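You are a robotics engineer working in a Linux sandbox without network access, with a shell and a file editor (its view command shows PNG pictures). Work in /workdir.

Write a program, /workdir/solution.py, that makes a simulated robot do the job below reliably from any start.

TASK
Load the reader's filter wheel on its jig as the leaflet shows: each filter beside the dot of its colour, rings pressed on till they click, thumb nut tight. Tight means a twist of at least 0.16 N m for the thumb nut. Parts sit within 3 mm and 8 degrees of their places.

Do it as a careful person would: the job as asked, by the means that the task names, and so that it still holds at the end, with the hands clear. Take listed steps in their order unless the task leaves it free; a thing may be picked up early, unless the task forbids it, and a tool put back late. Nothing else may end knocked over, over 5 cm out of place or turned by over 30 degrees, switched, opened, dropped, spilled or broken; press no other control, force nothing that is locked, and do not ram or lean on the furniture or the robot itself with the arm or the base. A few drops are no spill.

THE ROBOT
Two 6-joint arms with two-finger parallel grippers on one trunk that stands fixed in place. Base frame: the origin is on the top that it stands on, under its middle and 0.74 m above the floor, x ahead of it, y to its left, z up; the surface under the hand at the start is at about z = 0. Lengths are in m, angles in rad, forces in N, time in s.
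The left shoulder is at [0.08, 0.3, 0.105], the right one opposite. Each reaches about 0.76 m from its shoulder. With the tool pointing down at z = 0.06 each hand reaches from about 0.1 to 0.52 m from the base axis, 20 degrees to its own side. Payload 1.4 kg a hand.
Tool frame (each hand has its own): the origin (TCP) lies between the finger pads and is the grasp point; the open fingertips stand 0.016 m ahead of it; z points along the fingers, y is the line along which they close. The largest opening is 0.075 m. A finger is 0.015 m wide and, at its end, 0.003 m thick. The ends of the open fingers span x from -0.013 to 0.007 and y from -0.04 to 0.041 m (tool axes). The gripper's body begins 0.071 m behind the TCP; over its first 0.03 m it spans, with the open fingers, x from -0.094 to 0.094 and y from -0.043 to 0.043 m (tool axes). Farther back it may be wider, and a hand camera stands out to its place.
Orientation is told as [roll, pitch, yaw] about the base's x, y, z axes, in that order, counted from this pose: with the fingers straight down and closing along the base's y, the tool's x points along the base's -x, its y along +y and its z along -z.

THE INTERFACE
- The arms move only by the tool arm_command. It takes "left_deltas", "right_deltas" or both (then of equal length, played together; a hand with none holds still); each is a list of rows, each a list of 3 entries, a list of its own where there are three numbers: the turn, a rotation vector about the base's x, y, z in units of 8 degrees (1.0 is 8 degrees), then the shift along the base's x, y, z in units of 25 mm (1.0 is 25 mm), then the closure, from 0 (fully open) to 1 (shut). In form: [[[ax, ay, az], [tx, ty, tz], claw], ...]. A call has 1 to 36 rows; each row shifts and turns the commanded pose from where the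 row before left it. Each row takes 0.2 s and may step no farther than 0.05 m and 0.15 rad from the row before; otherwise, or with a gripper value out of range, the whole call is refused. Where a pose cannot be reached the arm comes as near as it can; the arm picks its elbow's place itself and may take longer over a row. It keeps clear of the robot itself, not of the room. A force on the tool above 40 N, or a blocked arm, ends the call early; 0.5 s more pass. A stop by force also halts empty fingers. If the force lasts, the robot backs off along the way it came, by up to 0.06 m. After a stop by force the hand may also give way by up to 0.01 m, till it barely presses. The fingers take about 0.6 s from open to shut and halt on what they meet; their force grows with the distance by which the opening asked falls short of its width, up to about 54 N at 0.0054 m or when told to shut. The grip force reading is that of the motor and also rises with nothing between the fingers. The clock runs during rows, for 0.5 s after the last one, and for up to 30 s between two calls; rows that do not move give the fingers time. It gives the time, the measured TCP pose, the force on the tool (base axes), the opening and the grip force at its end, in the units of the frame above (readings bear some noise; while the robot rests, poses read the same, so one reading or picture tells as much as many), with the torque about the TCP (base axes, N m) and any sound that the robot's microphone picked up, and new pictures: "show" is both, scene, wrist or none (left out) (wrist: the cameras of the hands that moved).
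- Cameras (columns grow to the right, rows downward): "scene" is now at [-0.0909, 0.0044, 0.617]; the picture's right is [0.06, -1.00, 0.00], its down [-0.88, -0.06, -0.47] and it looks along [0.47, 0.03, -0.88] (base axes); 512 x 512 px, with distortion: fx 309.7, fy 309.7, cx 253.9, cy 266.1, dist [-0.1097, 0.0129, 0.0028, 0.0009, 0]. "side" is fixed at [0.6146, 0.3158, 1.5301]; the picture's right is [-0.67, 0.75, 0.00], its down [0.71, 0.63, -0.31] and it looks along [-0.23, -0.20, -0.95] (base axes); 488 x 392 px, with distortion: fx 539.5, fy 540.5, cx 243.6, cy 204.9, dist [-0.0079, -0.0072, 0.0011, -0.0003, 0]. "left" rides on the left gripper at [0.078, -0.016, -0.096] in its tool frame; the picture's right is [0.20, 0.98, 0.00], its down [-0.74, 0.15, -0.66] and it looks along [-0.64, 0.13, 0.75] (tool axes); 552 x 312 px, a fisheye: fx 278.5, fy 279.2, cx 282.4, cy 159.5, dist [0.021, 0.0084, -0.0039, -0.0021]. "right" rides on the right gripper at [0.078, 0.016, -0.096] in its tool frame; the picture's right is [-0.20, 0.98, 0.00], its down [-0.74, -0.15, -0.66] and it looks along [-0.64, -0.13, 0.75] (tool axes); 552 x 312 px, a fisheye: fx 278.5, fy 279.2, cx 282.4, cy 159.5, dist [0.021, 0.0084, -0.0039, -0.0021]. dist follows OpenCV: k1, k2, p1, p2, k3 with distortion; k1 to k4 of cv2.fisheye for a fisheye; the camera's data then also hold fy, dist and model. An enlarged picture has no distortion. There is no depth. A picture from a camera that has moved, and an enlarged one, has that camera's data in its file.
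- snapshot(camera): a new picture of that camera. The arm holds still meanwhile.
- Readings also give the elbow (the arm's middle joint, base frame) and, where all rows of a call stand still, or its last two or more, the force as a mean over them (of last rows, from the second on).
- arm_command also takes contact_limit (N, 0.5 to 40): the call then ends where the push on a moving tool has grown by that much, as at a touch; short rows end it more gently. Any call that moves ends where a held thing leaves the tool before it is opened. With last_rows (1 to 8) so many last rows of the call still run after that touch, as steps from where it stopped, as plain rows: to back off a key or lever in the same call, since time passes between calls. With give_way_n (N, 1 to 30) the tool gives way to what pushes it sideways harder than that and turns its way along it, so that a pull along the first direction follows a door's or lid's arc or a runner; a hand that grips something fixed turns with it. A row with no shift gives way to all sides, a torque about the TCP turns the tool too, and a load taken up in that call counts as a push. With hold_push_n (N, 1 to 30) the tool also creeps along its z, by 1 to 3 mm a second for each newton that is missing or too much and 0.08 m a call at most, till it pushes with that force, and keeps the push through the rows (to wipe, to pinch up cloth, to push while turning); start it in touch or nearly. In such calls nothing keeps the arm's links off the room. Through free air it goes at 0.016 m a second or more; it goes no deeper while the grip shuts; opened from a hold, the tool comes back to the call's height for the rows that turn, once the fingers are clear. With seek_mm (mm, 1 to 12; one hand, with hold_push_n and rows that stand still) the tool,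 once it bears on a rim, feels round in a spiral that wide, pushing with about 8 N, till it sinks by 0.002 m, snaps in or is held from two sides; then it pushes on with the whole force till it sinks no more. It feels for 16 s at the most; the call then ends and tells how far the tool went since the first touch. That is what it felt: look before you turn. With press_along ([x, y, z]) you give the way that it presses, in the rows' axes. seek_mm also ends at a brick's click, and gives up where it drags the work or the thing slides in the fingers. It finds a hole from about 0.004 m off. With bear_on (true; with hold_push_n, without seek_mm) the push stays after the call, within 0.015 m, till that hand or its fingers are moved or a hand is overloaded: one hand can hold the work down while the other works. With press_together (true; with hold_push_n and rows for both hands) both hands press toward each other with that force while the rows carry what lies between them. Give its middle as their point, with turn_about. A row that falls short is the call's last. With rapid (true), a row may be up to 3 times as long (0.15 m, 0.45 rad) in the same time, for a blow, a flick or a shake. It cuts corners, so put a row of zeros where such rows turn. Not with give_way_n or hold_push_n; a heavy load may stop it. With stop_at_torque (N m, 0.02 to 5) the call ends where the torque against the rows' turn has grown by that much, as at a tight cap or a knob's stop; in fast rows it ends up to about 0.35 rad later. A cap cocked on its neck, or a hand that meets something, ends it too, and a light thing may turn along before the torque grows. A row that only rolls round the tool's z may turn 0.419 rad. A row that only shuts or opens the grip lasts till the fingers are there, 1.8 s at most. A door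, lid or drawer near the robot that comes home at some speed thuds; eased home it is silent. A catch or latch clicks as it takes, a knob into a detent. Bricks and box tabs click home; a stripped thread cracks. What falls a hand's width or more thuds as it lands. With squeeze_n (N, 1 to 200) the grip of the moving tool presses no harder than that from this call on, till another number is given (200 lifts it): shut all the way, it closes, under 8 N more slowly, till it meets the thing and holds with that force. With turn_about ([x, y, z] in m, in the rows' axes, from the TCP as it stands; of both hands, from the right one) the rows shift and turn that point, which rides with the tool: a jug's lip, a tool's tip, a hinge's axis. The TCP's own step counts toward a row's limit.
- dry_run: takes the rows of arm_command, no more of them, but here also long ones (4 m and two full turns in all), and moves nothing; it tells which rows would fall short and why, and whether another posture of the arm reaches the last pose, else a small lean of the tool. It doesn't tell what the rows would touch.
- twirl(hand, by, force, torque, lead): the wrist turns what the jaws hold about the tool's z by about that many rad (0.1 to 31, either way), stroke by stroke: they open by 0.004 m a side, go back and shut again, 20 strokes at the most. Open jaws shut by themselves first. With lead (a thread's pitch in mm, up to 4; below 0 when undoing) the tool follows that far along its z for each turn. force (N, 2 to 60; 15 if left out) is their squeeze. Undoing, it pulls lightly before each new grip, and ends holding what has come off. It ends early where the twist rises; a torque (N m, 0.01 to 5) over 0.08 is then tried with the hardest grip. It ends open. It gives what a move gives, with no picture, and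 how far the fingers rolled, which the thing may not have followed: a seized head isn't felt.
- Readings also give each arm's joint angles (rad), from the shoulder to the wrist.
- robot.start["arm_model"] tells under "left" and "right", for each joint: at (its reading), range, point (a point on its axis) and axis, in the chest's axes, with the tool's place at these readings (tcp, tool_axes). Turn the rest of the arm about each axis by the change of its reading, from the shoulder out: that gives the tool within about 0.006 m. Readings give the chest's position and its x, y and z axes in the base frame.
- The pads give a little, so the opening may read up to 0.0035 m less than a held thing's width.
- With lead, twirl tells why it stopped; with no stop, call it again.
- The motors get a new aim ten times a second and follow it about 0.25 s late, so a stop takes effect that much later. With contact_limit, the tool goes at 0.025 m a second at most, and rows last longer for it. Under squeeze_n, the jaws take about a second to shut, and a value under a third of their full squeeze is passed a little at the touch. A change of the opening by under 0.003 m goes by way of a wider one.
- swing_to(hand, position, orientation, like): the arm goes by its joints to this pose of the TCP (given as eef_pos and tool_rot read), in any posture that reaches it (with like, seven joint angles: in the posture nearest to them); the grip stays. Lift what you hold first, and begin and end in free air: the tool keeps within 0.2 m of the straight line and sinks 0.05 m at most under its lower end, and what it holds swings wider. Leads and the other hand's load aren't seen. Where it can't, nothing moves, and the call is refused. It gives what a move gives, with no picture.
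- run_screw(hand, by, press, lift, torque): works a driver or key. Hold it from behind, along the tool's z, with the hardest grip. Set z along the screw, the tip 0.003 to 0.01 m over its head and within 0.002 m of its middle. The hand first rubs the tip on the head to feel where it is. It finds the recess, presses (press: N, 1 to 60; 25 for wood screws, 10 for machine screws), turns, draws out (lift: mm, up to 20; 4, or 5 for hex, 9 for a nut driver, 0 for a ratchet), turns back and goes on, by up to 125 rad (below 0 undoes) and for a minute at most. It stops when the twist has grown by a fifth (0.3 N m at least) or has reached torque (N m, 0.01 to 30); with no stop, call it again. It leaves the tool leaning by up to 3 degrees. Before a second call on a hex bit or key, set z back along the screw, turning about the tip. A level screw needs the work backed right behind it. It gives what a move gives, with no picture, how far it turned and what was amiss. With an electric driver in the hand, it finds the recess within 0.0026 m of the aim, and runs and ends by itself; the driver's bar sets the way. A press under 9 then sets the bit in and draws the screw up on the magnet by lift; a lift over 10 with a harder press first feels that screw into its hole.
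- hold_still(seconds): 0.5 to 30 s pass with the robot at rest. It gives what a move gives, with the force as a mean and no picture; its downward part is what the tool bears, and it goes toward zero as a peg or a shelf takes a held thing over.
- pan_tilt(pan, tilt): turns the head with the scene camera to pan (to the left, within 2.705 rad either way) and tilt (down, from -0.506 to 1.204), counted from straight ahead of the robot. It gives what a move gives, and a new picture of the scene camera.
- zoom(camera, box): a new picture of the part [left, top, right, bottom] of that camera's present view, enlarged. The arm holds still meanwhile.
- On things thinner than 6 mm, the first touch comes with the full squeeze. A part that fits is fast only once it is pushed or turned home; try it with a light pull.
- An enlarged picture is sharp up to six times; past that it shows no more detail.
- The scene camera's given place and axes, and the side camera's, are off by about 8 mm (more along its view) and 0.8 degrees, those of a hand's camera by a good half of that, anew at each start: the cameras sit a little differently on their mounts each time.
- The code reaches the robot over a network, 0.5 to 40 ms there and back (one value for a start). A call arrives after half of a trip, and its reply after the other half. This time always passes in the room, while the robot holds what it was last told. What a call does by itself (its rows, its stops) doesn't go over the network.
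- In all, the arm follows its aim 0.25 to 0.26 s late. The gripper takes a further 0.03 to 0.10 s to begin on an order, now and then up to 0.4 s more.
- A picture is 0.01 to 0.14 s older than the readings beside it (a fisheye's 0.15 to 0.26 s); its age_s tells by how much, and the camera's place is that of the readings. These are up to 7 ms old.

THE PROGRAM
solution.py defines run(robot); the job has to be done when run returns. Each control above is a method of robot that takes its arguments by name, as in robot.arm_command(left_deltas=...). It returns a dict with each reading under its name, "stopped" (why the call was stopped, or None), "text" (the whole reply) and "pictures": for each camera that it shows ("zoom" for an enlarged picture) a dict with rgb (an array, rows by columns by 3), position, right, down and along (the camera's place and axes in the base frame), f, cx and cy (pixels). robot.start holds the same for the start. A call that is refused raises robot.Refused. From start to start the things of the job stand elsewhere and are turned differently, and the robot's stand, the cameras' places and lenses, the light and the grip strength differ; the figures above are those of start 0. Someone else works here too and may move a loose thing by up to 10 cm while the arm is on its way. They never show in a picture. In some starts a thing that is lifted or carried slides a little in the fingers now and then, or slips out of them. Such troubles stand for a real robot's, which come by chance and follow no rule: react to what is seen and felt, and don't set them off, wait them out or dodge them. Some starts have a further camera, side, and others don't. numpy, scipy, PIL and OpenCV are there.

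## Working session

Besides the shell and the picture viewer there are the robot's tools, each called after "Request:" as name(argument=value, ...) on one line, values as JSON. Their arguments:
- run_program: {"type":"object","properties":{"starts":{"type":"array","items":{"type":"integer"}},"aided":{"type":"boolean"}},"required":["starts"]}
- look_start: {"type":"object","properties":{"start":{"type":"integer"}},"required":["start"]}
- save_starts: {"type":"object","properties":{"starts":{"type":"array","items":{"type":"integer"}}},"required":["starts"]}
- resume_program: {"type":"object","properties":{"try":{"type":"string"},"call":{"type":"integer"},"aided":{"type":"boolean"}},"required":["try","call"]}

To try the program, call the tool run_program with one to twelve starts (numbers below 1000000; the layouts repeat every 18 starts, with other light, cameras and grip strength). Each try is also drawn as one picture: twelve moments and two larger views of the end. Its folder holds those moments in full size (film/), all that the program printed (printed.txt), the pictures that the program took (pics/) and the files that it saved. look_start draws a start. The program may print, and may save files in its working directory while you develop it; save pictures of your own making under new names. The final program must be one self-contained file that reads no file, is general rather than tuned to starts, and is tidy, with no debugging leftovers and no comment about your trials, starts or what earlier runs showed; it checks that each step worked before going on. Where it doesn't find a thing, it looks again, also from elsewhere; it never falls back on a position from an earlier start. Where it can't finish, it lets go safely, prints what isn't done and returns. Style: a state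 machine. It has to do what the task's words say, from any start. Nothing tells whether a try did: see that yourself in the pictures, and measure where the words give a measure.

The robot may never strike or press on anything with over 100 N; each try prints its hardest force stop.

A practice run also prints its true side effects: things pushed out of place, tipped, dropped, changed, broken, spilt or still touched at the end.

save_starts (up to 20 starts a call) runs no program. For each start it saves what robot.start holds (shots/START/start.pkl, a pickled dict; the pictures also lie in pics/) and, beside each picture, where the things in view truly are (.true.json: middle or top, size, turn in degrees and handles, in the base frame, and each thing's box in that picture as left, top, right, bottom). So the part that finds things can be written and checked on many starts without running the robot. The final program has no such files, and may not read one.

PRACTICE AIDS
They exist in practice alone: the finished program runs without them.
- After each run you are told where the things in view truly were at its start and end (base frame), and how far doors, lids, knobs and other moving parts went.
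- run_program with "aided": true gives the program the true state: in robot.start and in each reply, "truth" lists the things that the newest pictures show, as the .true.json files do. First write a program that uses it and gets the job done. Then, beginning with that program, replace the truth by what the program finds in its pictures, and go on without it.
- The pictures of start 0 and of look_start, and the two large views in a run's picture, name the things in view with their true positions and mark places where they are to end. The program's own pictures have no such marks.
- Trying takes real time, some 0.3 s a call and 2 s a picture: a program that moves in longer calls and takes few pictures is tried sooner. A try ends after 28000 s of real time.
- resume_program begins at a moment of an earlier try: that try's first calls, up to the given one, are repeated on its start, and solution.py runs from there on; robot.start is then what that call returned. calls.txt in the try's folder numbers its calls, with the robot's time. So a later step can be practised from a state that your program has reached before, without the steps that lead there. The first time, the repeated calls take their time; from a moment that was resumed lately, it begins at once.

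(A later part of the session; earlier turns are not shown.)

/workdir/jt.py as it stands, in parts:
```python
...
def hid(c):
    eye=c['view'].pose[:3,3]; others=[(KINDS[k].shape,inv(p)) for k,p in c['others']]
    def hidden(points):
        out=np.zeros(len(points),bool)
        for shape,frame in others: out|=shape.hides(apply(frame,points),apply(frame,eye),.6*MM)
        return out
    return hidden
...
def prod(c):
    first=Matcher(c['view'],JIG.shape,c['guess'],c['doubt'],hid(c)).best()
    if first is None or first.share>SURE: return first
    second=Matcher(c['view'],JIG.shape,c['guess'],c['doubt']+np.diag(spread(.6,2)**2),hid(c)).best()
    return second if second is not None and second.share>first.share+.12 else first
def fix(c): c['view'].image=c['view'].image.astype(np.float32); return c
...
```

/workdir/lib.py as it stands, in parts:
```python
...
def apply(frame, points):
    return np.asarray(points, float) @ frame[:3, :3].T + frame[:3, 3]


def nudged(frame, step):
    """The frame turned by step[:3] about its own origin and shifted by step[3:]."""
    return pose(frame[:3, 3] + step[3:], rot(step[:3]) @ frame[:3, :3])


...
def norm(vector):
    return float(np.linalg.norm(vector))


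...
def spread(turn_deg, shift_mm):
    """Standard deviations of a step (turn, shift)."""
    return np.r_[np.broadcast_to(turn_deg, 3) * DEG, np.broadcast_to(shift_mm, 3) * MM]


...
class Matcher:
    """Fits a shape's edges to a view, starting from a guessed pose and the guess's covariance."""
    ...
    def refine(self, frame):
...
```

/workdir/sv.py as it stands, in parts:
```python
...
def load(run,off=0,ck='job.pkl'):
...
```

```bash
cd /workdir && cp -r src old/src047 && wc -l src/*.py && cat src/f_bench.py
```

```text
   118 src/a_geom.py
   210 src/b_shapes.py
   307 src/c_vision.py
    81 src/d_belief.py
   246 src/e_arm.py
   343 src/f_bench.py
   217 src/g_plan.py
   563 src/h_job.py
  2085 total
# ---------------------------------------------------------------- the bench: looking, and keeping clear

# How unsure a pose is at first, and how far it may change unnoticed, by where the thing is.
ON_TABLE = spread((0.1, 0.1, 20), (30, 30, 0.2))
PUSHED = spread((0.05, 0.05, 4), (6, 6, 0.1))
ROLLED = spread(6, 4)
SEATED = spread((3, 3, 4), 2)
GRIPPED = spread((0.5, 1.0, 0.7), (1.0, 0.4, 0.7))
SLIPPED = spread((1, 4, 2), (2, 0.3, 2))
TURNED = spread((0.01, 0.01, 2), 0.01)
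FIXED = spread(0.01, 0.01)
PICTURE_NOISE = np.diag(spread(0.1, 0.12) ** 2)
EDGE_ERROR = 0.12 * MM
# How much of a thing's outline has to show for it to count as seen, and for there to be no doubt how it lies.
SEEN, SURE = 0.45, 0.65


class Head:
    """The head with the scene camera."""

    side = "scene"

    def __init__(self, robot, belief):
        self.robot, self.lens = robot, robot.start["pictures"]["scene"]
        self.camera = Body(belief, self, np.eye(4), spread(0.7, (5, 5, 7)))
        self.belief = belief

    def pose(self):
        return camera_pose(self.lens)

    def effect(self, point):
        return np.zeros((6, len(self.belief.mean)))

    def face(self, point):
        """Turns to the point and returns the whole view."""
        way = point - self.pose()[:3, 3]
        tilt = np.clip(np.arctan2(-way[2], norm(way[:2])), 0, 1.2)
        lens = self.robot.pan_tilt(pan=float(np.arctan2(way[1], way[0])), tilt=float(tilt))["pictures"]["scene"]
        matrix = np.array([[lens["f"], 0, lens["cx"]], [0, lens["f"], lens["cy"]], [0, 0, 1]])
        self.lens = lens
        return View({**lens, "rgb": cv2.undistort(lens["rgb"], matrix, np.array(lens.get("dist", np.zeros(5))))}, self.camera)

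    def sees(self, point):
        middle = np.array(self.lens["rgb"].shape[1::-1]) / 2
        return (np.abs(lens_pixel(self.lens, apply(inv(self.pose()), point)) - middle) < middle / 2).all()


class Clutter:
    """A map, in the jig's frame, of where something that isn't part of the job stands on the table."""

    CELL, REACH, HEIGHT = 4 * MM, 1.0, 0.135

    def __init__(self, jig, views, things, feet):
        ticks = np.arange(-self.REACH, self.REACH, self.CELL)
        cells = np.stack(np.meshgrid(ticks, ticks, [0.0], indexing="ij"), axis=-1)[:, :, 0]
        places, x, y = apply(jig.pose(), cells), cells[..., 0], cells[..., 1]
        eye = views[0].pose[:3, 3]
        # The jig, its leaflet, the parts and the arms' flat feet are known by name.
        known = (np.abs(x) < 0.1) & (np.abs(y) < 0.11) | (x < -0.11) & (np.abs(y) < 0.24)
        beside = np.zeros(known.shape, bool)
        for foot in feet:
            known |= (np.abs(places - foot) < (0.1, 0.15, 1)).all(axis=-1)
        for thing in things:
            shadow = (thing.place() - eye) * (1, 1, 0) * thing.kind.height / eye[2] / 2
            gap = np.linalg.norm(places - thing.place() - shadow, axis=-1) - thing.kind.radius - norm(shadow)
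            known, beside = known | (gap < 4 * MM), beside | (gap < (0.07 if thing is jig else 0.02))
        taken = ~known & ~self.bare(views, places, beside & ~known)
        solid = cv2.morphologyEx(taken.astype(np.uint8), cv2.MORPH_OPEN, np.ones((3, 3), np.uint8))
        outside, inside = (cv2.distanceTransform(mask, cv2.DIST_L2, 5) for mask in (1 - solid, solid))
        self.jig, self.distances = jig, (outside - inside) * self.CELL

    @staticmethod
    def bare(views, places, sample):
        """The places where some view shows the table, whose tint is the commonest among the sample."""
        shown, light = [], []
        for view in views:
            view.pose = view.mount @ view.camera.local()
            pixels = view.pixels(places)
            shown.append(view.shows(pixels.reshape(-1, 2)).reshape(sample.shape))
            light.append(np.log(np.maximum(view.sample(pixels), 1)))
        shown, light = np.array(shown), np.array(light)
        tints = light[..., ::2] - light[..., 1:2]
        some = tints[shown & sample][::(shown & sample).sum() // 800 + 1]
        commonest = some[(np.linalg.norm(some - some[:, None], axis=-1) < 0.05).sum(axis=0).argmax()]
        alike = shown & (np.linalg.norm(tints - commonest, axis=-1) < 0.09)
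        return (alike & (light[..., 1] > np.median(light[alike & sample, 1]) - 0.6)).any(axis=0)

    def gaps(self, points):
        local = apply(inv(self.jig.pose()), points)
        cell = np.clip(np.round((local[..., :2] + self.REACH) / self.CELL).astype(int), 0, len(self.distances) - 1)
        return to_block(self.distances[cell[..., 0], cell[..., 1]], local[..., 2] - self.HEIGHT)


def to_block(sideways, above):
    """The distance from a block that stands on the table, below zero inside it."""
    return np.where((sideways > 0) & (above > 0), np.hypot(sideways, above), np.maximum(sideways, above))


class Bench:
    """All that is known of the table and what stands on it."""

    def __init__(self, robot):
        self.robot, self.belief = robot, Belief()
        self.head = Head(robot, self.belief)
        self.arms = [Arm(robot, side, self.belief) for side in ("left", "right")]
        self.things, self.jig, self.clutter = [], None, None
        self.mirages = []           # where a tumbled part seemed to be, but wasn't on a closer look

    def loose(self, kind=None, colour=""):
        """The parts of that kind and colour, or all parts, that are known to stand about."""
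        return [thing for thing in self.things if thing.parent is None
                and (thing.kind in PARTS if kind is None else thing.kind is kind and thing.colour == colour)]

    def forget(self, thing):
        thing.attach(None, thing.pose(), ON_TABLE)
        self.things = [other for other in self.things if other is not thing]

    def view(self, owner, point, radius):
        """An enlarged picture of what lies within radius of point, by the head's or a hand's camera."""
        lens, local = owner.lens, apply(inv(owner.camera.pose()), point)
        size = np.array(lens["rgb"].shape[1::-1])
        half = np.clip(lens["f"] * np.arctan(radius / norm(local)), size[0] / 12, size[0] / 2.5)
        keep = np.minimum(half, size / 2)
        middle = np.clip(lens_pixel(lens, local), keep, size - keep)
        box = np.r_[np.maximum(middle - half, 0), np.minimum(middle + half, size)].astype(int)
        return View(self.robot.zoom(camera=owner.side, box=box.tolist())["pictures"]["zoom"], owner.camera)

    def gaze(self, point, radius):
        """A view by the head's camera."""
        if not self.head.sees(point):
            self.head.face(point)
        return self.view(self.head, point, radius)

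    def look(self, arm, point, radius):
        """A view by the arm's camera, with the arm's fingers marked in it."""
        view = self.view(arm, point, radius)
        for corners in finger_pieces(arm.opening):
            view.cover(apply(arm.pose(), corners))
        return view

    def close_up(self, arm, thing):
        return self.look(arm, thing.waist(), thing.kind.radius + thing.kind.margin)

    def match(self, body, shape, view, slack):
        """Looks for a body's shape in a view; slack is how far it may have moved."""
        view.pose, guess, axes = view.camera.pose(), body.pose(), turned(body.base())
        effect = body.effect(guess[:3, 3]) - view.camera.effect(guess[:3, 3])
        doubt = effect @ self.belief.cov @ effect.T + axes @ np.diag(slack ** 2) @ axes.T + PICTURE_NOISE
        hidden = self.screen(view, guess[:3, 3], body)
        first = Matcher(view, shape, guess, doubt, hidden).best()
        if first is None or first.share > SURE:
            return first
        second = Matcher(view, shape, guess, doubt + np.diag(spread(0.6, 2) ** 2), hidden).best()
        return second if second is not None and second.share > first.share + 0.12 else first

    def screen(self, view, place, body=None):
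        """A test for which points near place the things other than body hide from the view."""
        eye = view.pose[:3, 3]
        others = [(thing.kind.shape, inv(thing.pose())) for thing in self.things
                  if thing is not body and norm(thing.place() - place) < 0.22]

        def hidden(points):
            out = np.zeros(len(points), bool)
            for shape, frame in others:
                out |= shape.hides(apply(frame, points), apply(frame, eye), 0.6 * MM)
            return out
        return hidden

    def learn(self, body, view, match, slack, only_news=False):
        """Takes a match into the belief. One that surprises is put down to the body's having moved."""
        origin = body.place()
        effect = body.effect(origin) - view.camera.effect(origin)
        miss, noise = difference(match.pose, body.pose()) + match.rest, match.noise + PICTURE_NOISE
        if isinstance(body, Thing):
            blur, ray = EDGE_ERROR / body.kind.radius, origin - view.pose[:3, 3]
            noise[:3, :3] += np.eye(3) * (2 * blur) ** 2
            noise[3:, 3:] += np.outer(ray, ray) * (blur / 2) ** 2
        if self.belief.surprise(effect, miss, noise) > 20 or only_news and norm(miss[3:]) > 2 * MM:
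            self.belief.widen(body.block, slack)
        elif only_news:
            return
        if self.belief.surprise(effect, miss, noise) > 20 and isinstance(view.camera.parent, Arm):
            self.belief.widen(view.camera.parent.local, 1.5 * Arm.LOCAL_DOUBT)
        self.belief.update(effect, miss, noise)

    def sight(self, thing, view, slack, only_news=False, strict=False):
        """Finds a known thing in a view and learns from it; tells whether it is there."""
        match = self.match(thing, thing.kind.shape, view, slack)
        if match is None or match.share < (SURE if strict else SEEN) or match.count < 30:
            return False
        if thing.parent is None and thing.kind is not JIG and colour_name(view, thing.kind, match.pose) != thing.colour:
            return False
        if thing.kind.mark and slack[3:].max() > MM and turn_to_mark(view, thing.kind, match.pose):
            return False
        self.learn(thing, view, match, slack, only_news)
        return True

    def take_bearings(self, landmark, view):
        """Sights the jig or the wheel on it. If a hand doesn't see it where it should be, that is put down to the arm."""
        arm, before = view.camera.parent, self.belief.cov.copy()
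        slack = FIXED if landmark is self.jig else TURNED
        if arm is self.head:
            return self.sight(landmark, view, slack)
        arm.has_bearings = self.sight(landmark, view, slack)
        if not arm.has_bearings:
            self.belief.widen(arm.block, Arm.MODEL_DOUBT)
            self.belief.widen(arm.local, 8 * Arm.LOCAL_DOUBT)
            arm.has_bearings = self.sight(landmark, view, slack)
        if not arm.has_bearings:
            self.belief.cov = before
        return arm.has_bearings

    def calibrate(self, arm):
        """Finds how the arm's camera sits by where it shows the fingers."""
        fingers = Body(self.belief, arm, np.eye(4), FIXED)
        view = self.view(arm, apply(arm.pose(), (0, 0, 0.004)), 0.058)
        match = self.match(fingers, fingers_shape(arm.opening), view, FIXED)
        if match is None or match.share < 0.6:
            return False
        self.learn(fingers, view, match, FIXED)
        return True

    def vacant(self, place, radius):
        """Whether something of that radius could stand at place, going by what is known."""
        if self.jig is not None:
            x, y, _ = apply(inv(self.jig.pose()), place)
            if (abs(x) < 0.075 + radius / 2 and abs(y) < 0.085 + radius / 2) or (x < -0.15 and abs(y) < 0.24):
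                return False
        return all(norm((thing.place() - place)[:2]) > thing.kind.radius + radius - 0.006
                   for thing in self.things if thing.parent is None and thing is not self.jig)

    def add(self, kind, colour, view, match, on_table):
        frame = upright(match.pose[:3, 3] * (1, 1, 0), yaw_of(match.pose)) if on_table else match.pose
        self.things.append(Thing(self.belief, kind, colour, frame, ON_TABLE if on_table else 1.5 * ROLLED))
        self.learn(self.things[-1], view, match, FIXED)

    def scan(self, view, middle, reach, kinds):
        """Adds the things of these kinds that a view shows upright on the table within reach of middle."""
        found, doubt = [], np.diag(spread((0.5, 0.5, 2), (3, 3, 2)) ** 2)
        for kind in kinds:
            for spot in spots(view, kind, middle, reach):
                frame = upright([*spot, 0])
                if not self.vacant(frame[:3, 3], kind.radius) or colour_name(view, kind, frame) is None:
                    continue
                match = fit_anew(view, kind, frame, doubt)
                if match is None or match.share < (0.62 if kind.radius > 0.05 else 0.72) or match.count < 30:
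                    continue
                # Upside down, a ring has much the same outline.
                other = kind is RING and fit_anew(view, kind, kind.resting(frame[:3, 3], rot((np.pi, 0, 0))), doubt)
                if not other or other.share < match.share:
                    found.append((match, kind, colour_name(view, kind, match.pose)))
        for match, kind, colour in sorted(found, key=lambda entry: -entry[0].share):
            if colour is not None and self.vacant(match.pose[:3, 3], kind.radius):
                self.add(kind, colour, view, match, True)

    def comb(self, view, middle, reach, kind, colours):
        """Adds the part of this kind and one of these colours that a view shows best, however and on whatever it lies."""
        eye, found = view.pose[:3, 3], []
        for guesses in tumbled_spots(view, kind, middle, reach):
            for rank, (ray, rotation) in enumerate(guesses):
                frame = self.settle(kind, rotation, eye, ray)
                if frame is None or colour_name(view, kind, frame) not in colours or self.taken(kind, frame, eye):
                    continue
                doubt = np.diag(spread(7, 2) ** 2)
                doubt[3:, 3:] += np.outer(ray, ray) * (kind.radius / 4) ** 2
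                match = fit_anew(view, kind, frame, doubt, self.screen(view, frame[:3, 3]))
                if match is not None and match.share > SURE and match.count > 45:
                    found.append(match)
                elif kind is RING and rank > 1 and (match is None or match.share < 0.4):
                    break       # much else has a ring's colour
        for match in sorted(found, key=lambda match: -match.count * (1 - 0.35 / match.share)):
            colour = colour_name(view, kind, match.pose)
            if colour in colours and not self.taken(kind, match.pose, eye) and view.frames(view.pixels(kind.rims(match.pose))).all():
                if kind is FILTER and lean_of(match.pose) > kind.most_lean:
                    turn = match.pose @ pose(rotation=rot((np.pi, 0, 0)))
                    match.pose = kind.about(apply(match.pose, UP * kind.waist), turn)
                self.add(kind, colour, view, match, lean_of(match.pose) < UPRIGHT and match.pose[2, 3] < 4 * MM)
                return True
        return False

    def settle(self, kind, rotation, eye, ray):
        """The pose in which a part, turned so and with its waist on the line of sight, rests on what is known."""
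        if ray[2] > -0.2:
            return None
        places = eye + np.outer((np.arange(0, 0.08, MM) - eye[2]) / ray[2], ray)
        free = self.clearance(places[:, None] + kind.rims(kind.about(np.zeros(3), rotation))) > -MM
        return kind.about(places[free.argmax()], rotation) if free.any() else None

    def taken(self, kind, frame, eye):
        """Whether what shows at frame is the leaflet, the clutter, a part that is known already or a known mirage."""
        waist = apply(frame, UP * kind.waist)
        ray = (waist - eye) / norm(waist - eye)
        x, y, _ = apply(inv(self.jig.pose()), waist - ray * waist[2] / ray[2])
        known = self.mirages + [thing.waist() for thing in self.things if thing.kind is kind]
        return ((x < -0.145 and abs(y) < 0.24) or self.elbow_room(waist[None]) < 0
                or any(norm(np.cross(place - eye, ray)) < 7 * MM for place in known))

    def find_again(self, thing, view):
        """Sights a loose part. If it isn't there as it was, it is forgotten and looked for nearby, lying any way."""
        waist, astray = thing.waist(), thing.astray
        if not self.sight(thing, view, ROLLED if astray else PUSHED, strict=astray):
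            self.forget(thing)
            if not self.comb(view, waist, 0.04, thing.kind, [thing.colour]) and astray:
                self.mirages.append(waist)

    def refresh(self, view, middle, reach):
        """Brings what is known of the loose parts within reach of middle up to date."""
        for thing in self.loose():
            if norm((thing.place() - middle)[:2]) < reach + thing.kind.radius and self.in_plain_sight(thing, view):
                self.find_again(thing, view)
        self.scan(view, middle, reach + 0.03, PARTS)

    def in_plain_sight(self, thing, view):
        points = ring_of_points(thing.pose(), thing.kind.radius, thing.kind.bulk[0][1])
        return (view.shows(view.pixels(points)) & ~self.screen(view, thing.place(), thing)(points)).mean() > 0.85

    def clearance(self, points, ignored=(), table=True):
        """The least distance to the table and the known things on it for each set of points (sets x points x 3)."""
        def to_cylinder(local, radius, height):
            return to_block(np.hypot(local[..., 0], local[..., 1]) - radius, np.abs(local[..., 2] - height / 2) - height / 2)

        gaps = [to_cylinder(points, 0.06, 0.7), points[..., 2] + (0 if table else 1)]
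        for arm in self.arms:
            local = points - arm.chain.foot
            gaps.append(to_block((np.abs(local[..., :2]) - (0.035, 0.1)).max(axis=-1), local[..., 2] - 0.005))
            if arm not in ignored:
                gaps.append(to_cylinder(local, 0.07, 0.3))
        if self.jig is not None:
            x, y, z = np.moveaxis(apply(inv(self.jig.pose()), points), -1, 0)
            plate = to_block(np.maximum(np.abs(x) - 0.08, np.abs(y) - 0.09), z - 0.008)
            leaflet = np.maximum.reduce([0.87 * (x + 0.135 + 0.55 * z), np.abs(y) - 0.22, z - 0.27])
            gaps += [plate, leaflet]
        low, high = points.min(axis=(0, 1)) - 0.1, points.max(axis=(0, 1)) + 0.1
        for thing in self.things:
            if thing not in ignored and (low < thing.place()).all() and (thing.place() < high).all():
                local = apply(inv(thing.pose()), points)
                gaps += [to_cylinder(local, *cylinder) for cylinder in thing.kind.bulk]
        return np.min([gap.min(axis=-1) for gap in gaps], axis=0)

    def elbow_room(self, points):
        """The same for all that isn't known by name; till that is mapped, it may be anywhere."""
        gaps = points[..., 2] - Clutter.HEIGHT if self.clutter is None else self.clutter.gaps(points)
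        return gaps.min(axis=-1)
```

```bash
cd /workdir && cat src/c_vision.py && cat jt.py
```

```text
# ---------------------------------------------------------------- finding edges in pictures

class View:
    """An enlarged, distortion-free picture and the camera that took it."""

    def __init__(self, picture, camera):
        self.camera = camera
        self.image = cv2.GaussianBlur(picture["rgb"].astype(np.float32), (0, 0), 0.8)
        self.size = np.array(self.image.shape[1::-1])
        self.f, self.centre = picture["f"], np.array([picture["cx"], picture["cy"]])
        self.covered = np.zeros(self.image.shape[:2], np.uint8)
        self.mount, self.pose = camera.base(), camera.pose()

    def pixels(self, points):
        local = apply(inv(self.pose), points)
        return self.f * local[..., :2] / np.maximum(local[..., 2:], 1e-3) + self.centre

    def scale(self, point):
        """Pixels to the metre at the point."""
        return self.f / norm(self.pose[:3, 3] - point)

    def ray(self, pixel):
        way = self.pose[:3, :3] @ np.r_[(pixel - self.centre) / self.f, 1]
        return way / norm(way)

    def motion(self, points, origin):
        """How the points' pixels move with a step (turn, shift) about origin: n x 2 x 6."""
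        local = apply(inv(self.pose), points)
        depth = local[:, 2, None, None]
        slope = np.concatenate([np.tile(np.eye(2), (len(local), 1, 1)), -local[:, :2, None] / depth], axis=2)
        shift = self.f / depth * slope @ self.pose[:3, :3].T
        return np.concatenate([np.cross((points - origin)[:, None], shift), shift], axis=2)

    def cover(self, corners):
        """Marks the convex body with these corners as standing in the way."""
        hull = cv2.convexHull(np.clip(self.pixels(corners), -9000, 9000).astype(np.int32))
        cv2.fillConvexPoly(self.covered, hull, 1)
        cv2.polylines(self.covered, [hull], True, 1, int(self.f / 70) + 4)

    def frames(self, pixels):
        return ((pixels > 3) & (pixels < self.size - 4)).all(axis=1)

    def shows(self, pixels):
        column, row = np.clip(pixels, 0, self.size - 1).astype(int).T
        return self.frames(pixels) & (self.covered[row, column] == 0)

    def sample(self, pixels):
        pixels = pixels.astype(np.float32)
        return cv2.remap(self.image, pixels[..., 0], pixels[..., 1], cv2.INTER_CUBIC, borderMode=cv2.BORDER_REPLICATE)

    def colour(self, points):
        """The median colour (red, green, blue) at the points, or None if they don't show."""
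        pixels = self.pixels(points)
        pixels = pixels[self.shows(pixels)]
        return np.median(self.sample(pixels[None])[0], axis=0) if len(pixels) else None

    def coarse_edges(self, step):
        """The directions of the edges that aren't covered, in the picture made smaller by step."""
        image, covered = (cv2.resize(layer, None, fx=1 / step, fy=1 / step, interpolation=cv2.INTER_AREA)
                          for layer in (self.image, self.covered))
        return edge_directions(cv2.GaussianBlur(image, (0, 0), 0.7), 50) * (covered == 0)

    def edges_across(self, pixels, normals, reach):
        """The distance along each normal to the likeliest edge within reach, and its contrast."""
        steps = np.arange(-reach - 1, reach + 1.01, 0.5)
        lines = pixels[:, None] + steps[:, None] * normals[:, None]
        along = normals[:, None, ::-1] * (-1.5, 1.5)
        profile = (self.sample(lines - along) + self.sample(lines) + self.sample(lines + along)) / 3
        slope = np.linalg.norm(profile[:, 2:] - profile[:, :-2], axis=2)
        before, middle, after = slope[:, :-2], slope[:, 1:-1], slope[:, 2:]
        peaks = middle * (middle >= after) * (middle > before) * np.exp(-0.5 * (steps[2:-2] / reach) ** 2)
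        best = np.arange(len(pixels)), peaks.argmax(axis=1)
        bend = np.minimum(before[best] - 2 * middle[best] + after[best], -1e-6)
        offset = steps[2:-2][best[1]] + np.clip(0.25 * (before[best] - after[best]) / bend, -0.5, 0.5)
        return offset, middle[best] * (peaks[best] > 0)


def edge_directions(image, faint):
    """Twice the edges' direction as a complex number for each pixel, of length near 1 on a clear edge."""
    across, down = cv2.Sobel(image, -1, 1, 0), cv2.Sobel(image, -1, 0, 1)
    xx, yy, xy = (across * across).sum(2), (down * down).sum(2), (across * down).sum(2)
    return ((xx - yy + 2j * xy) / (xx + yy + faint ** 2)).astype(np.complex64)


def spacing(pixels, span):
    """A weight for each point of an outline: 1 where it stands alone, less where others lie within span."""
    return 1 / np.maximum(1 - np.linalg.norm(pixels - pixels[:, None], axis=-1) / span, 0).sum(axis=1)


def agreement(field, kernel):
    """For each pixel, how well the edge directions round it agree with those of the kernel."""
    return sum(cv2.filter2D(part(field).copy(), -1, part(kernel).copy(), borderType=cv2.BORDER_CONSTANT)
               for part in (np.real, np.imag))


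def hue_and_saturation(colour):
    hue, saturation, _ = cv2.cvtColor(np.float32([[colour]]) / 255, cv2.COLOR_RGB2HSV)[0, 0]
    return hue, saturation


def hue_gap(one, two):
    return abs((one - two + 180) % 360 - 180)


@dataclass
class Match:
    pose: np.ndarray            # the best pose by the picture and the guess
    rest: np.ndarray            # the further step to the best pose by the picture alone
    noise: np.ndarray           # the covariance of the latter
    share: float                # how much of the outline in view lies on an edge
    count: float                # how many points those are; points that crowd together in the picture count as one


class Matcher:
    """Fits a shape's edges to a view, starting from a guessed pose and the guess's covariance."""

    COARSE = 4

    def __init__(self, view, shape, guess, doubt, hidden=None):
        self.view, self.shape, self.guess, self.doubt, self.hidden = view, shape, guess, doubt, hidden

    def outline(self, frame, clipped=True):
        """Pixels, normals and pixel motion of the edge points that should show."""
        view = self.view
        points, tangents = self.shape.outline(apply(inv(frame), view.pose[:3, 3]))
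        points, tangents = apply(frame, points), tangents @ frame[:3, :3].T
        keep = view.shows(view.pixels(points)) if clipped else np.ones(len(points), bool)
        if self.hidden is not None:
            keep &= ~self.hidden(points)
        points, tangents = points[keep], tangents[keep]
        motion = view.motion(points, frame[:3, 3])
        along = np.einsum("nij,nj->ni", motion[:, :, 3:], tangents)
        normals = along[:, ::-1] * (-1, 1) / np.linalg.norm(along, axis=1, keepdims=True)
        return view.pixels(points), normals, motion

    def variants(self):
        """The guess, bent in the two ways that its doubt changes the outline most, shifts aside."""
        _, normals, motion = self.outline(self.guess)
        if len(normals) < 12:
            return []
        root = np.linalg.cholesky(self.doubt)
        effect = np.einsum("ni,nij->nj", normals, motion) @ root
        effect -= normals @ np.linalg.lstsq(normals, effect, rcond=None)[0]
        _, sizes, ways = np.linalg.svd(effect / np.sqrt(len(normals)), full_matrices=False)
        counts = np.minimum((2.5 * sizes[:2] / 5 + 0.4).astype(int), (4, 2))
        amounts = [np.linspace(-2.5, 2.5, 2 * count + 3)[1:-1] for count in counts]
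        return [nudged(self.guess, root @ (a * ways[0] + b * ways[1])) for a in amounts[0] for b in amounts[1]]

    def candidates(self):
        """Poses near the guess whose outline lies best on the picture's edges, the best first."""
        field, step, found = self.view.coarse_edges(self.COARSE), self.COARSE, []
        for frame in self.variants():
            pixels, normals, motion = self.outline(frame)
            if len(pixels) < 12:
                continue
            middle = motion.mean(axis=0)
            scatter = middle @ self.doubt @ middle.T + np.eye(2)
            reach = int(min(3.5 * np.sqrt(scatter.diagonal().max()), 220) / step) + 1
            padded = np.pad(field, reach)
            score = np.zeros((2 * reach + 1,) * 2, np.float32)
            for (column, row), turn in zip((pixels // step).astype(int), (normals @ (1, -1j)) ** 2):
                score += (padded[row:row + len(score), column:column + len(score)] * np.complex64(turn)).real
            shifts = np.stack(np.meshgrid(*[np.arange(-reach, reach + 1) * step] * 2), axis=-1)
            score = score / len(pixels) - 0.006 * (shifts @ np.linalg.inv(scatter) * shifts).sum(-1)
            best = np.unravel_index(score.argmax(), score.shape)
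            found.append((score[best], nudged(frame, self.doubt @ middle.T @ np.linalg.solve(scatter, shifts[best]))))
        return [frame for _, frame in sorted(found, key=lambda entry: -entry[0])[:3]] + [self.guess]

    def refine(self, frame):
        stiffness = np.linalg.inv(self.doubt)
        for reach in (9, 6, 4, 3, 2, 2):
            pixels, normals, motion = self.outline(frame)
            if len(pixels) < 12:
                return None
            offset, contrast = self.view.edges_across(pixels, normals, reach)
            effect = np.einsum("ni,nij->nj", normals, motion)
            trust = np.clip((contrast - 1) / 8, 0, 1) * min(1, 60 / len(pixels))
            away, step = difference(frame, self.guess), np.zeros(6)
            for scale in np.array([0.6, 0.35, 0.25, 0.25]) * reach:
                weight = trust / (1 + ((offset - effect @ step) / scale) ** 2) ** 2 / max(0.4, scale / 2) ** 2
                information, pull = effect.T @ (effect * weight[:, None]), effect.T @ (weight * offset)
                step = np.linalg.solve(information + stiffness, pull - stiffness @ away)
            frame = nudged(frame, step)
        noise = np.linalg.inv(information + np.diag(spread(30, 200) ** -2.0))
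        weight = spacing(pixels, MM * self.view.scale(frame[:3, 3]))
        count = weight @ ((np.abs(offset - effect @ step) < 1) & (contrast > 2.5))
        return Match(frame, noise @ (pull - information @ step), noise, count / weight.sum(), count)

    def best(self):
        return max(filter(None, map(self.refine, self.candidates())), key=lambda match: match.share, default=None)


# ---------------------------------------------------------------- spotting things on the table

def spots(view, kind, middle, reach):
    """The places within reach of middle where the kind's circles show, the clearest first."""
    cell = 2 * MM if kind.radius > 0.05 else MM
    ticks = np.arange(-reach, reach, cell)
    grid = np.stack(np.meshgrid(middle[0] + ticks, middle[1] + ticks), axis=-1)
    blur = 0.4 * cell * view.scale(middle)
    image = cv2.GaussianBlur(view.image, (0, 0), blur)
    score = 0
    for height, radius in kind.face:
        pixels = view.pixels(np.dstack([grid, np.full(grid.shape[:2], height)])).astype(np.float32)
        from_above = cv2.remap(image, pixels[..., 0], pixels[..., 1], cv2.INTER_LINEAR, borderMode=cv2.BORDER_REPLICATE)
        field = edge_directions(from_above, 35) * view.shows(pixels.reshape(-1, 2)).reshape(grid.shape[:2])
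        span = np.arange(-int(radius / cell) - 2, int(radius / cell) + 3)
        place = span + 1j * span[:, None]
        band = np.exp(-0.5 * ((np.abs(place) - radius / cell) / 0.6) ** 2)
        score = score + agreement(field, band / band.sum() * np.exp(2j * np.angle(place))) / len(kind.face)
    peaks = (score == cv2.dilate(score, np.ones((21, 21)))) & (score > 0.3)
    return grid[peaks][np.argsort(-score[peaks])][:16]


def tumbled_spots(view, kind, middle, reach):
    """The places within reach of middle where the kind may lie tipped any way: for each, likely lines of sight and turns."""
    large, scale = kind.radius > 0.05, view.scale(middle)
    step, pace = max(scale * (2.5 if large else 1.2) * MM, 1), (9 if large else 22.5) * DEG
    rotations = [rot(lean * heading(angle)) for lean in np.arange(0, kind.most_lean + pace / 2, pace)
                 for angle in np.linspace(0, 2 * np.pi, max(round(2 * np.pi * np.sin(lean) / pace), 1), endpoint=False)]
    field, matcher, scores = view.coarse_edges(step), Matcher(view, kind.shape.round_part(), None, None), []
    for rotation in rotations:
        pixels, normals, _ = matcher.outline(kind.about(middle, rotation), clipped=False)
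        offsets, weight = np.round((pixels - view.pixels(middle)) / step).astype(int), spacing(pixels, 1.3 * step)
        half = np.abs(offsets).max()
        kernel = np.zeros((2 * half + 1,) * 2, complex)
        np.add.at(kernel, tuple(offsets.T[::-1] + half), (normals @ (1, 1j)) ** 2 * weight / np.sqrt(weight.sum()))
        scores.append(agreement(field, kernel))
    scores, span = np.array(scores), int(kind.radius * scale / step / 2)
    best, grid = scores.max(axis=0), (np.stack(np.indices(field.shape)[::-1], axis=-1) + 0.5) * step - 0.5
    peaks = (best == cv2.dilate(best, np.ones((2 * span + 1,) * 2))) & (best > 2.5)
    peaks &= np.linalg.norm(grid - view.pixels(middle), axis=-1) < 1.2 * reach * scale
    for peak in grid[peaks][np.argsort(-best[peaks])][:16]:
        near = np.linalg.norm(grid - peak, axis=-1) <= span * step
        order = np.argsort(-scores[:, near].max(axis=1))
        # Seen from the side a part shows few edges, so those turns are tried whatever their score.
        order = [*order[:8], *(index for index in order[8:] if abs(rotations[index][2, 2]) < 0.1)]
        yield [(view.ray(grid[near][scores[index, near].argmax()]), rotations[index]) for index in order]


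def fit_anew(view, kind, frame, doubt, hidden=None):
    """Fits a kind near frame to the view; a marked one is turned to its mark first. None if that fails."""
    def edginess(turn):
        pixels, normals, _ = Matcher(view, kind.shape, None, None).outline(frame @ upright((0, 0, 0), turn))
        return np.minimum(view.edges_across(pixels, normals, 2)[1], 10).mean() if len(pixels) else 0

    if not kind.mark:
        return Matcher(view, kind.shape, frame, doubt, hidden).best()
    if doubt[0, 0] > (2 * DEG) ** 2:
        match = Matcher(view, kind.shape.round_part(), frame, doubt, hidden).best()
        frame, doubt = frame if match is None else match.pose, np.diag(spread(2, 3) ** 2)
    frame = frame @ upright((0, 0, 0), max(np.arange(0, 360 / kind.mark[3], 2) * DEG, key=edginess))
    match = Matcher(view, kind.shape, frame, doubt, hidden).best()
    turn = None if match is None else turn_to_mark(view, kind, match.pose)
    return None if turn is None else Matcher(view, kind.shape, frame @ upright((0, 0, 0), turn), doubt, hidden).best()


def turn_to_mark(view, kind, frame):
    """By how much the frame has to turn to point at the thing's triangle; None if no triangle stands out."""
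    x, z, sign, symmetry = kind.mark
    turns, contrasts = np.arange(symmetry) * 2 * np.pi / symmetry, np.zeros(symmetry)
    for index, turn in enumerate(turns):
        colours = [view.colour(ring_of_points(frame @ upright((0, 0, 0), turn) @ pose((x, y, 0)), 1.2 * MM, z))
                   for y in (0, -0.012, 0.012)]
        if all(colour is not None for colour in colours):
            contrasts[index] = min(sign * np.log((colours[0].mean() + 10) / (beside.mean() + 10)) for beside in colours[1:])
    second, best = np.sort(contrasts)[-2:]
    return turns[contrasts.argmax()] if best > 0.2 + 2 * max(second, 0) else None


def hue_name(colour):
    """The name of a filter's or a dot's colour; None for any other."""
    hue, saturation = hue_and_saturation(colour)
    name = min(HUES, key=lambda name: hue_gap(hue, HUES[name]))
    least = 0.28 if name in ("green", "purple") else 0.47
    return name if saturation > least and hue_gap(hue, HUES[name]) < 25 else None


def dot_name(view, frame, angle):
    """The colour of the dot at this angle on a wheel at frame, None if it doesn't show."""
    points = ring_of_points(pose(DOT_RADIUS * heading(angle)), 0.003, 0.0085)
    points = points[~WHEEL.shape.hides(points, apply(inv(frame), view.pose[:3, 3]), 0.4 * MM)]
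    colour = view.colour(apply(frame, points)) if len(points) > 6 else None
    return None if colour is None else hue_name(colour)


def colour_name(view, kind, frame):
    """The colour of a filter at frame, "" for another kind that looks right, None for what does not."""
    radius, height = {FILTER: (0.006, 0.016), RING: (0.015, 0.015), NUT: (0.007, 0.024),
                      COVER: (0.009, 0.017), WHEEL: (0.035, 0.008), JIG: (0.045, 0.0143)}[kind]
    points, flat = ring_of_points(frame, radius, height), lean_of(frame) < UPRIGHT
    if not flat and kind.radius < 0.05:
        points = ring_of_points(frame, kind.radius - 2 * MM, kind.waist)
        points = points[np.argsort(np.linalg.norm(points - view.pose[:3, 3], axis=1))[:10]]
    colour = view.colour(points)
    if colour is None:
        return None
    if kind is FILTER:
        return hue_name(colour)
    hue, saturation = hue_and_saturation(colour)
    around = view.colour(ring_of_points(pose(frame[:3, 3]), kind.radius + 0.012, 0))
    lightness = colour.mean() / (around.mean() if around is not None else 110)
    right = {RING: saturation < 0.25 and lightness > (0.95 if flat and frame[2, 3] < 0.005 else 0.4),
             JIG: saturation < 0.25 and lightness > 0.7, WHEEL: lightness < 0.7,
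             NUT: saturation > (0.45 if flat else 0.3) and hue_gap(hue, BRASS_HUE) < (14 if flat else 28),
             COVER: saturation > 0.22 and hue_gap(hue, TURQUOISE_HUE) < 16}[kind]
    return "" if right else None
import sys,time
import hooks
from hooks import *
hooks.QUIET=True
cases=pickle.load(open('tmp/jig1.pkl','rb'))
def hid(c):
    eye=c['view'].pose[:3,3]; others=[(KINDS[k].shape,inv(p)) for k,p in c['others']]
    def hidden(points):
        out=np.zeros(len(points),bool)
        for shape,frame in others: out|=shape.hides(apply(frame,points),apply(frame,eye),.6*MM)
        return out
    return hidden
def strength(m,frame,cap=15):
    px,n,_=m.outline(frame); o,c=m.view.edges_across(px,n,2); w=spacing(px,MM*m.view.scale(frame[:3,3]))
    return w@((abs(o)<1)*np.minimum(c,cap)/cap)/w.sum()
def prod(c):
    first=Matcher(c['view'],JIG.shape,c['guess'],c['doubt'],hid(c)).best()
    if first is None or first.share>SURE: return first
    second=Matcher(c['view'],JIG.shape,c['guess'],c['doubt']+np.diag(spread(.6,2)**2),hid(c)).best()
    return second if second is not None and second.share>first.share+.12 else first
def fix(c): c['view'].image=c['view'].image.astype(np.float32); return c
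if __name__=='__main__':
    rng=np.random.default_rng(0); res=[]
    for c in cases:
        fix(c); m=Matcher(c['view'],JIG.shape,c['guess'],c['doubt']+np.diag(spread(1,4)**2),hid(c)); p=prod(c)
        best=max((x for x in (m.refine(nudged(p.pose,rng.normal(size=6)*spread(1.,3)*s)) for s in (.3,.6,1) for _ in range(25)) if x),key=lambda x:strength(m,x.pose))
        best=max([best]+[x for x in (m.refine(nudged(best.pose,rng.normal(size=6)*spread(.5,1.5))) for _ in range(25)) if x],key=lambda x:strength(m,x.pose))
        d=difference(best.pose,p.pose); top=apply(best.pose,(0,0,.05))-apply(p.pose,(0,0,.05))
        print(c['run'],c['n'],'prod %.2f %.2f n %d'%(p.share,strength(m,p.pose),p.count),'best %.2f %.2f'%(best.share,strength(m,best.pose)),'d',(d[:3]/DEG).round(1),'stud',(top*1e3).round(1),'<<<' if norm(top[:2])>2*MM else '',flush=True)
        res.append(best.pose); c['view'].image=None
    pickle.dump(res,open('tmp/jigbest.pkl','wb'))
```

```bash
cd /workdir && cat > jt2.py <<'EOF'
import jt
from jt import *
best=pickle.load(open('tmp/jigbest.pkl','rb'))
def around(c,p):
    # neighbours of the match: the outline shifted by a little in the picture and along the line of sight
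    m=Matcher(c['view'],JIG.shape,c['guess'],c['doubt']+np.diag(spread(.6,2)**2),hid(c))
    out=[]
    for s in np.r_[np.eye(3),-np.eye(3)]*4*MM:
        out.append(m.refine(nudged(p.pose,np.r_[0,0,0,s])))
    return [o for o in out if o]
for c,b in zip(cases,best):
    fix(c); p=prod(c)
    t=time.time()
    q=Matcher(c['view'],JIG.shape,p.pose,np.diag(spread(1.5,4)**2),hid(c)).best()
    t1=time.time()-t; t=time.time()
    r=max(around(c,p),key=lambda m:m.share)
    t2=time.time()-t
    e=lambda m: norm((apply(b,(0,0,.05))-apply(m.pose,(0,0,.05)))[:2])*1e3
    print(c['run'],c['n'],'prod %.2f n%d e%.1f'%(p.share,p.count,e(p)),'| re %.2f e%.1f %.1fs'%(q.share,e(q),t1),'| nb %.2f e%.1f %.1fs'%(r.share,e(r),t2),flush=True)
    c['view'].image=None
EOF
PYTHONPATH=. python3 jt2.py
```

```text
Traceback (most recent call last):
  File "/workdir/jt2.py", line 1, in <module>
    import jt
  File "/workdir/jt.py", line 2, in <module>
    import hooks
  File "/workdir/hooks.py", line 2, in <module>
    import pickle, numpy as np, cv2, os, time
ModuleNotFoundError: No module named 'cv2'
```

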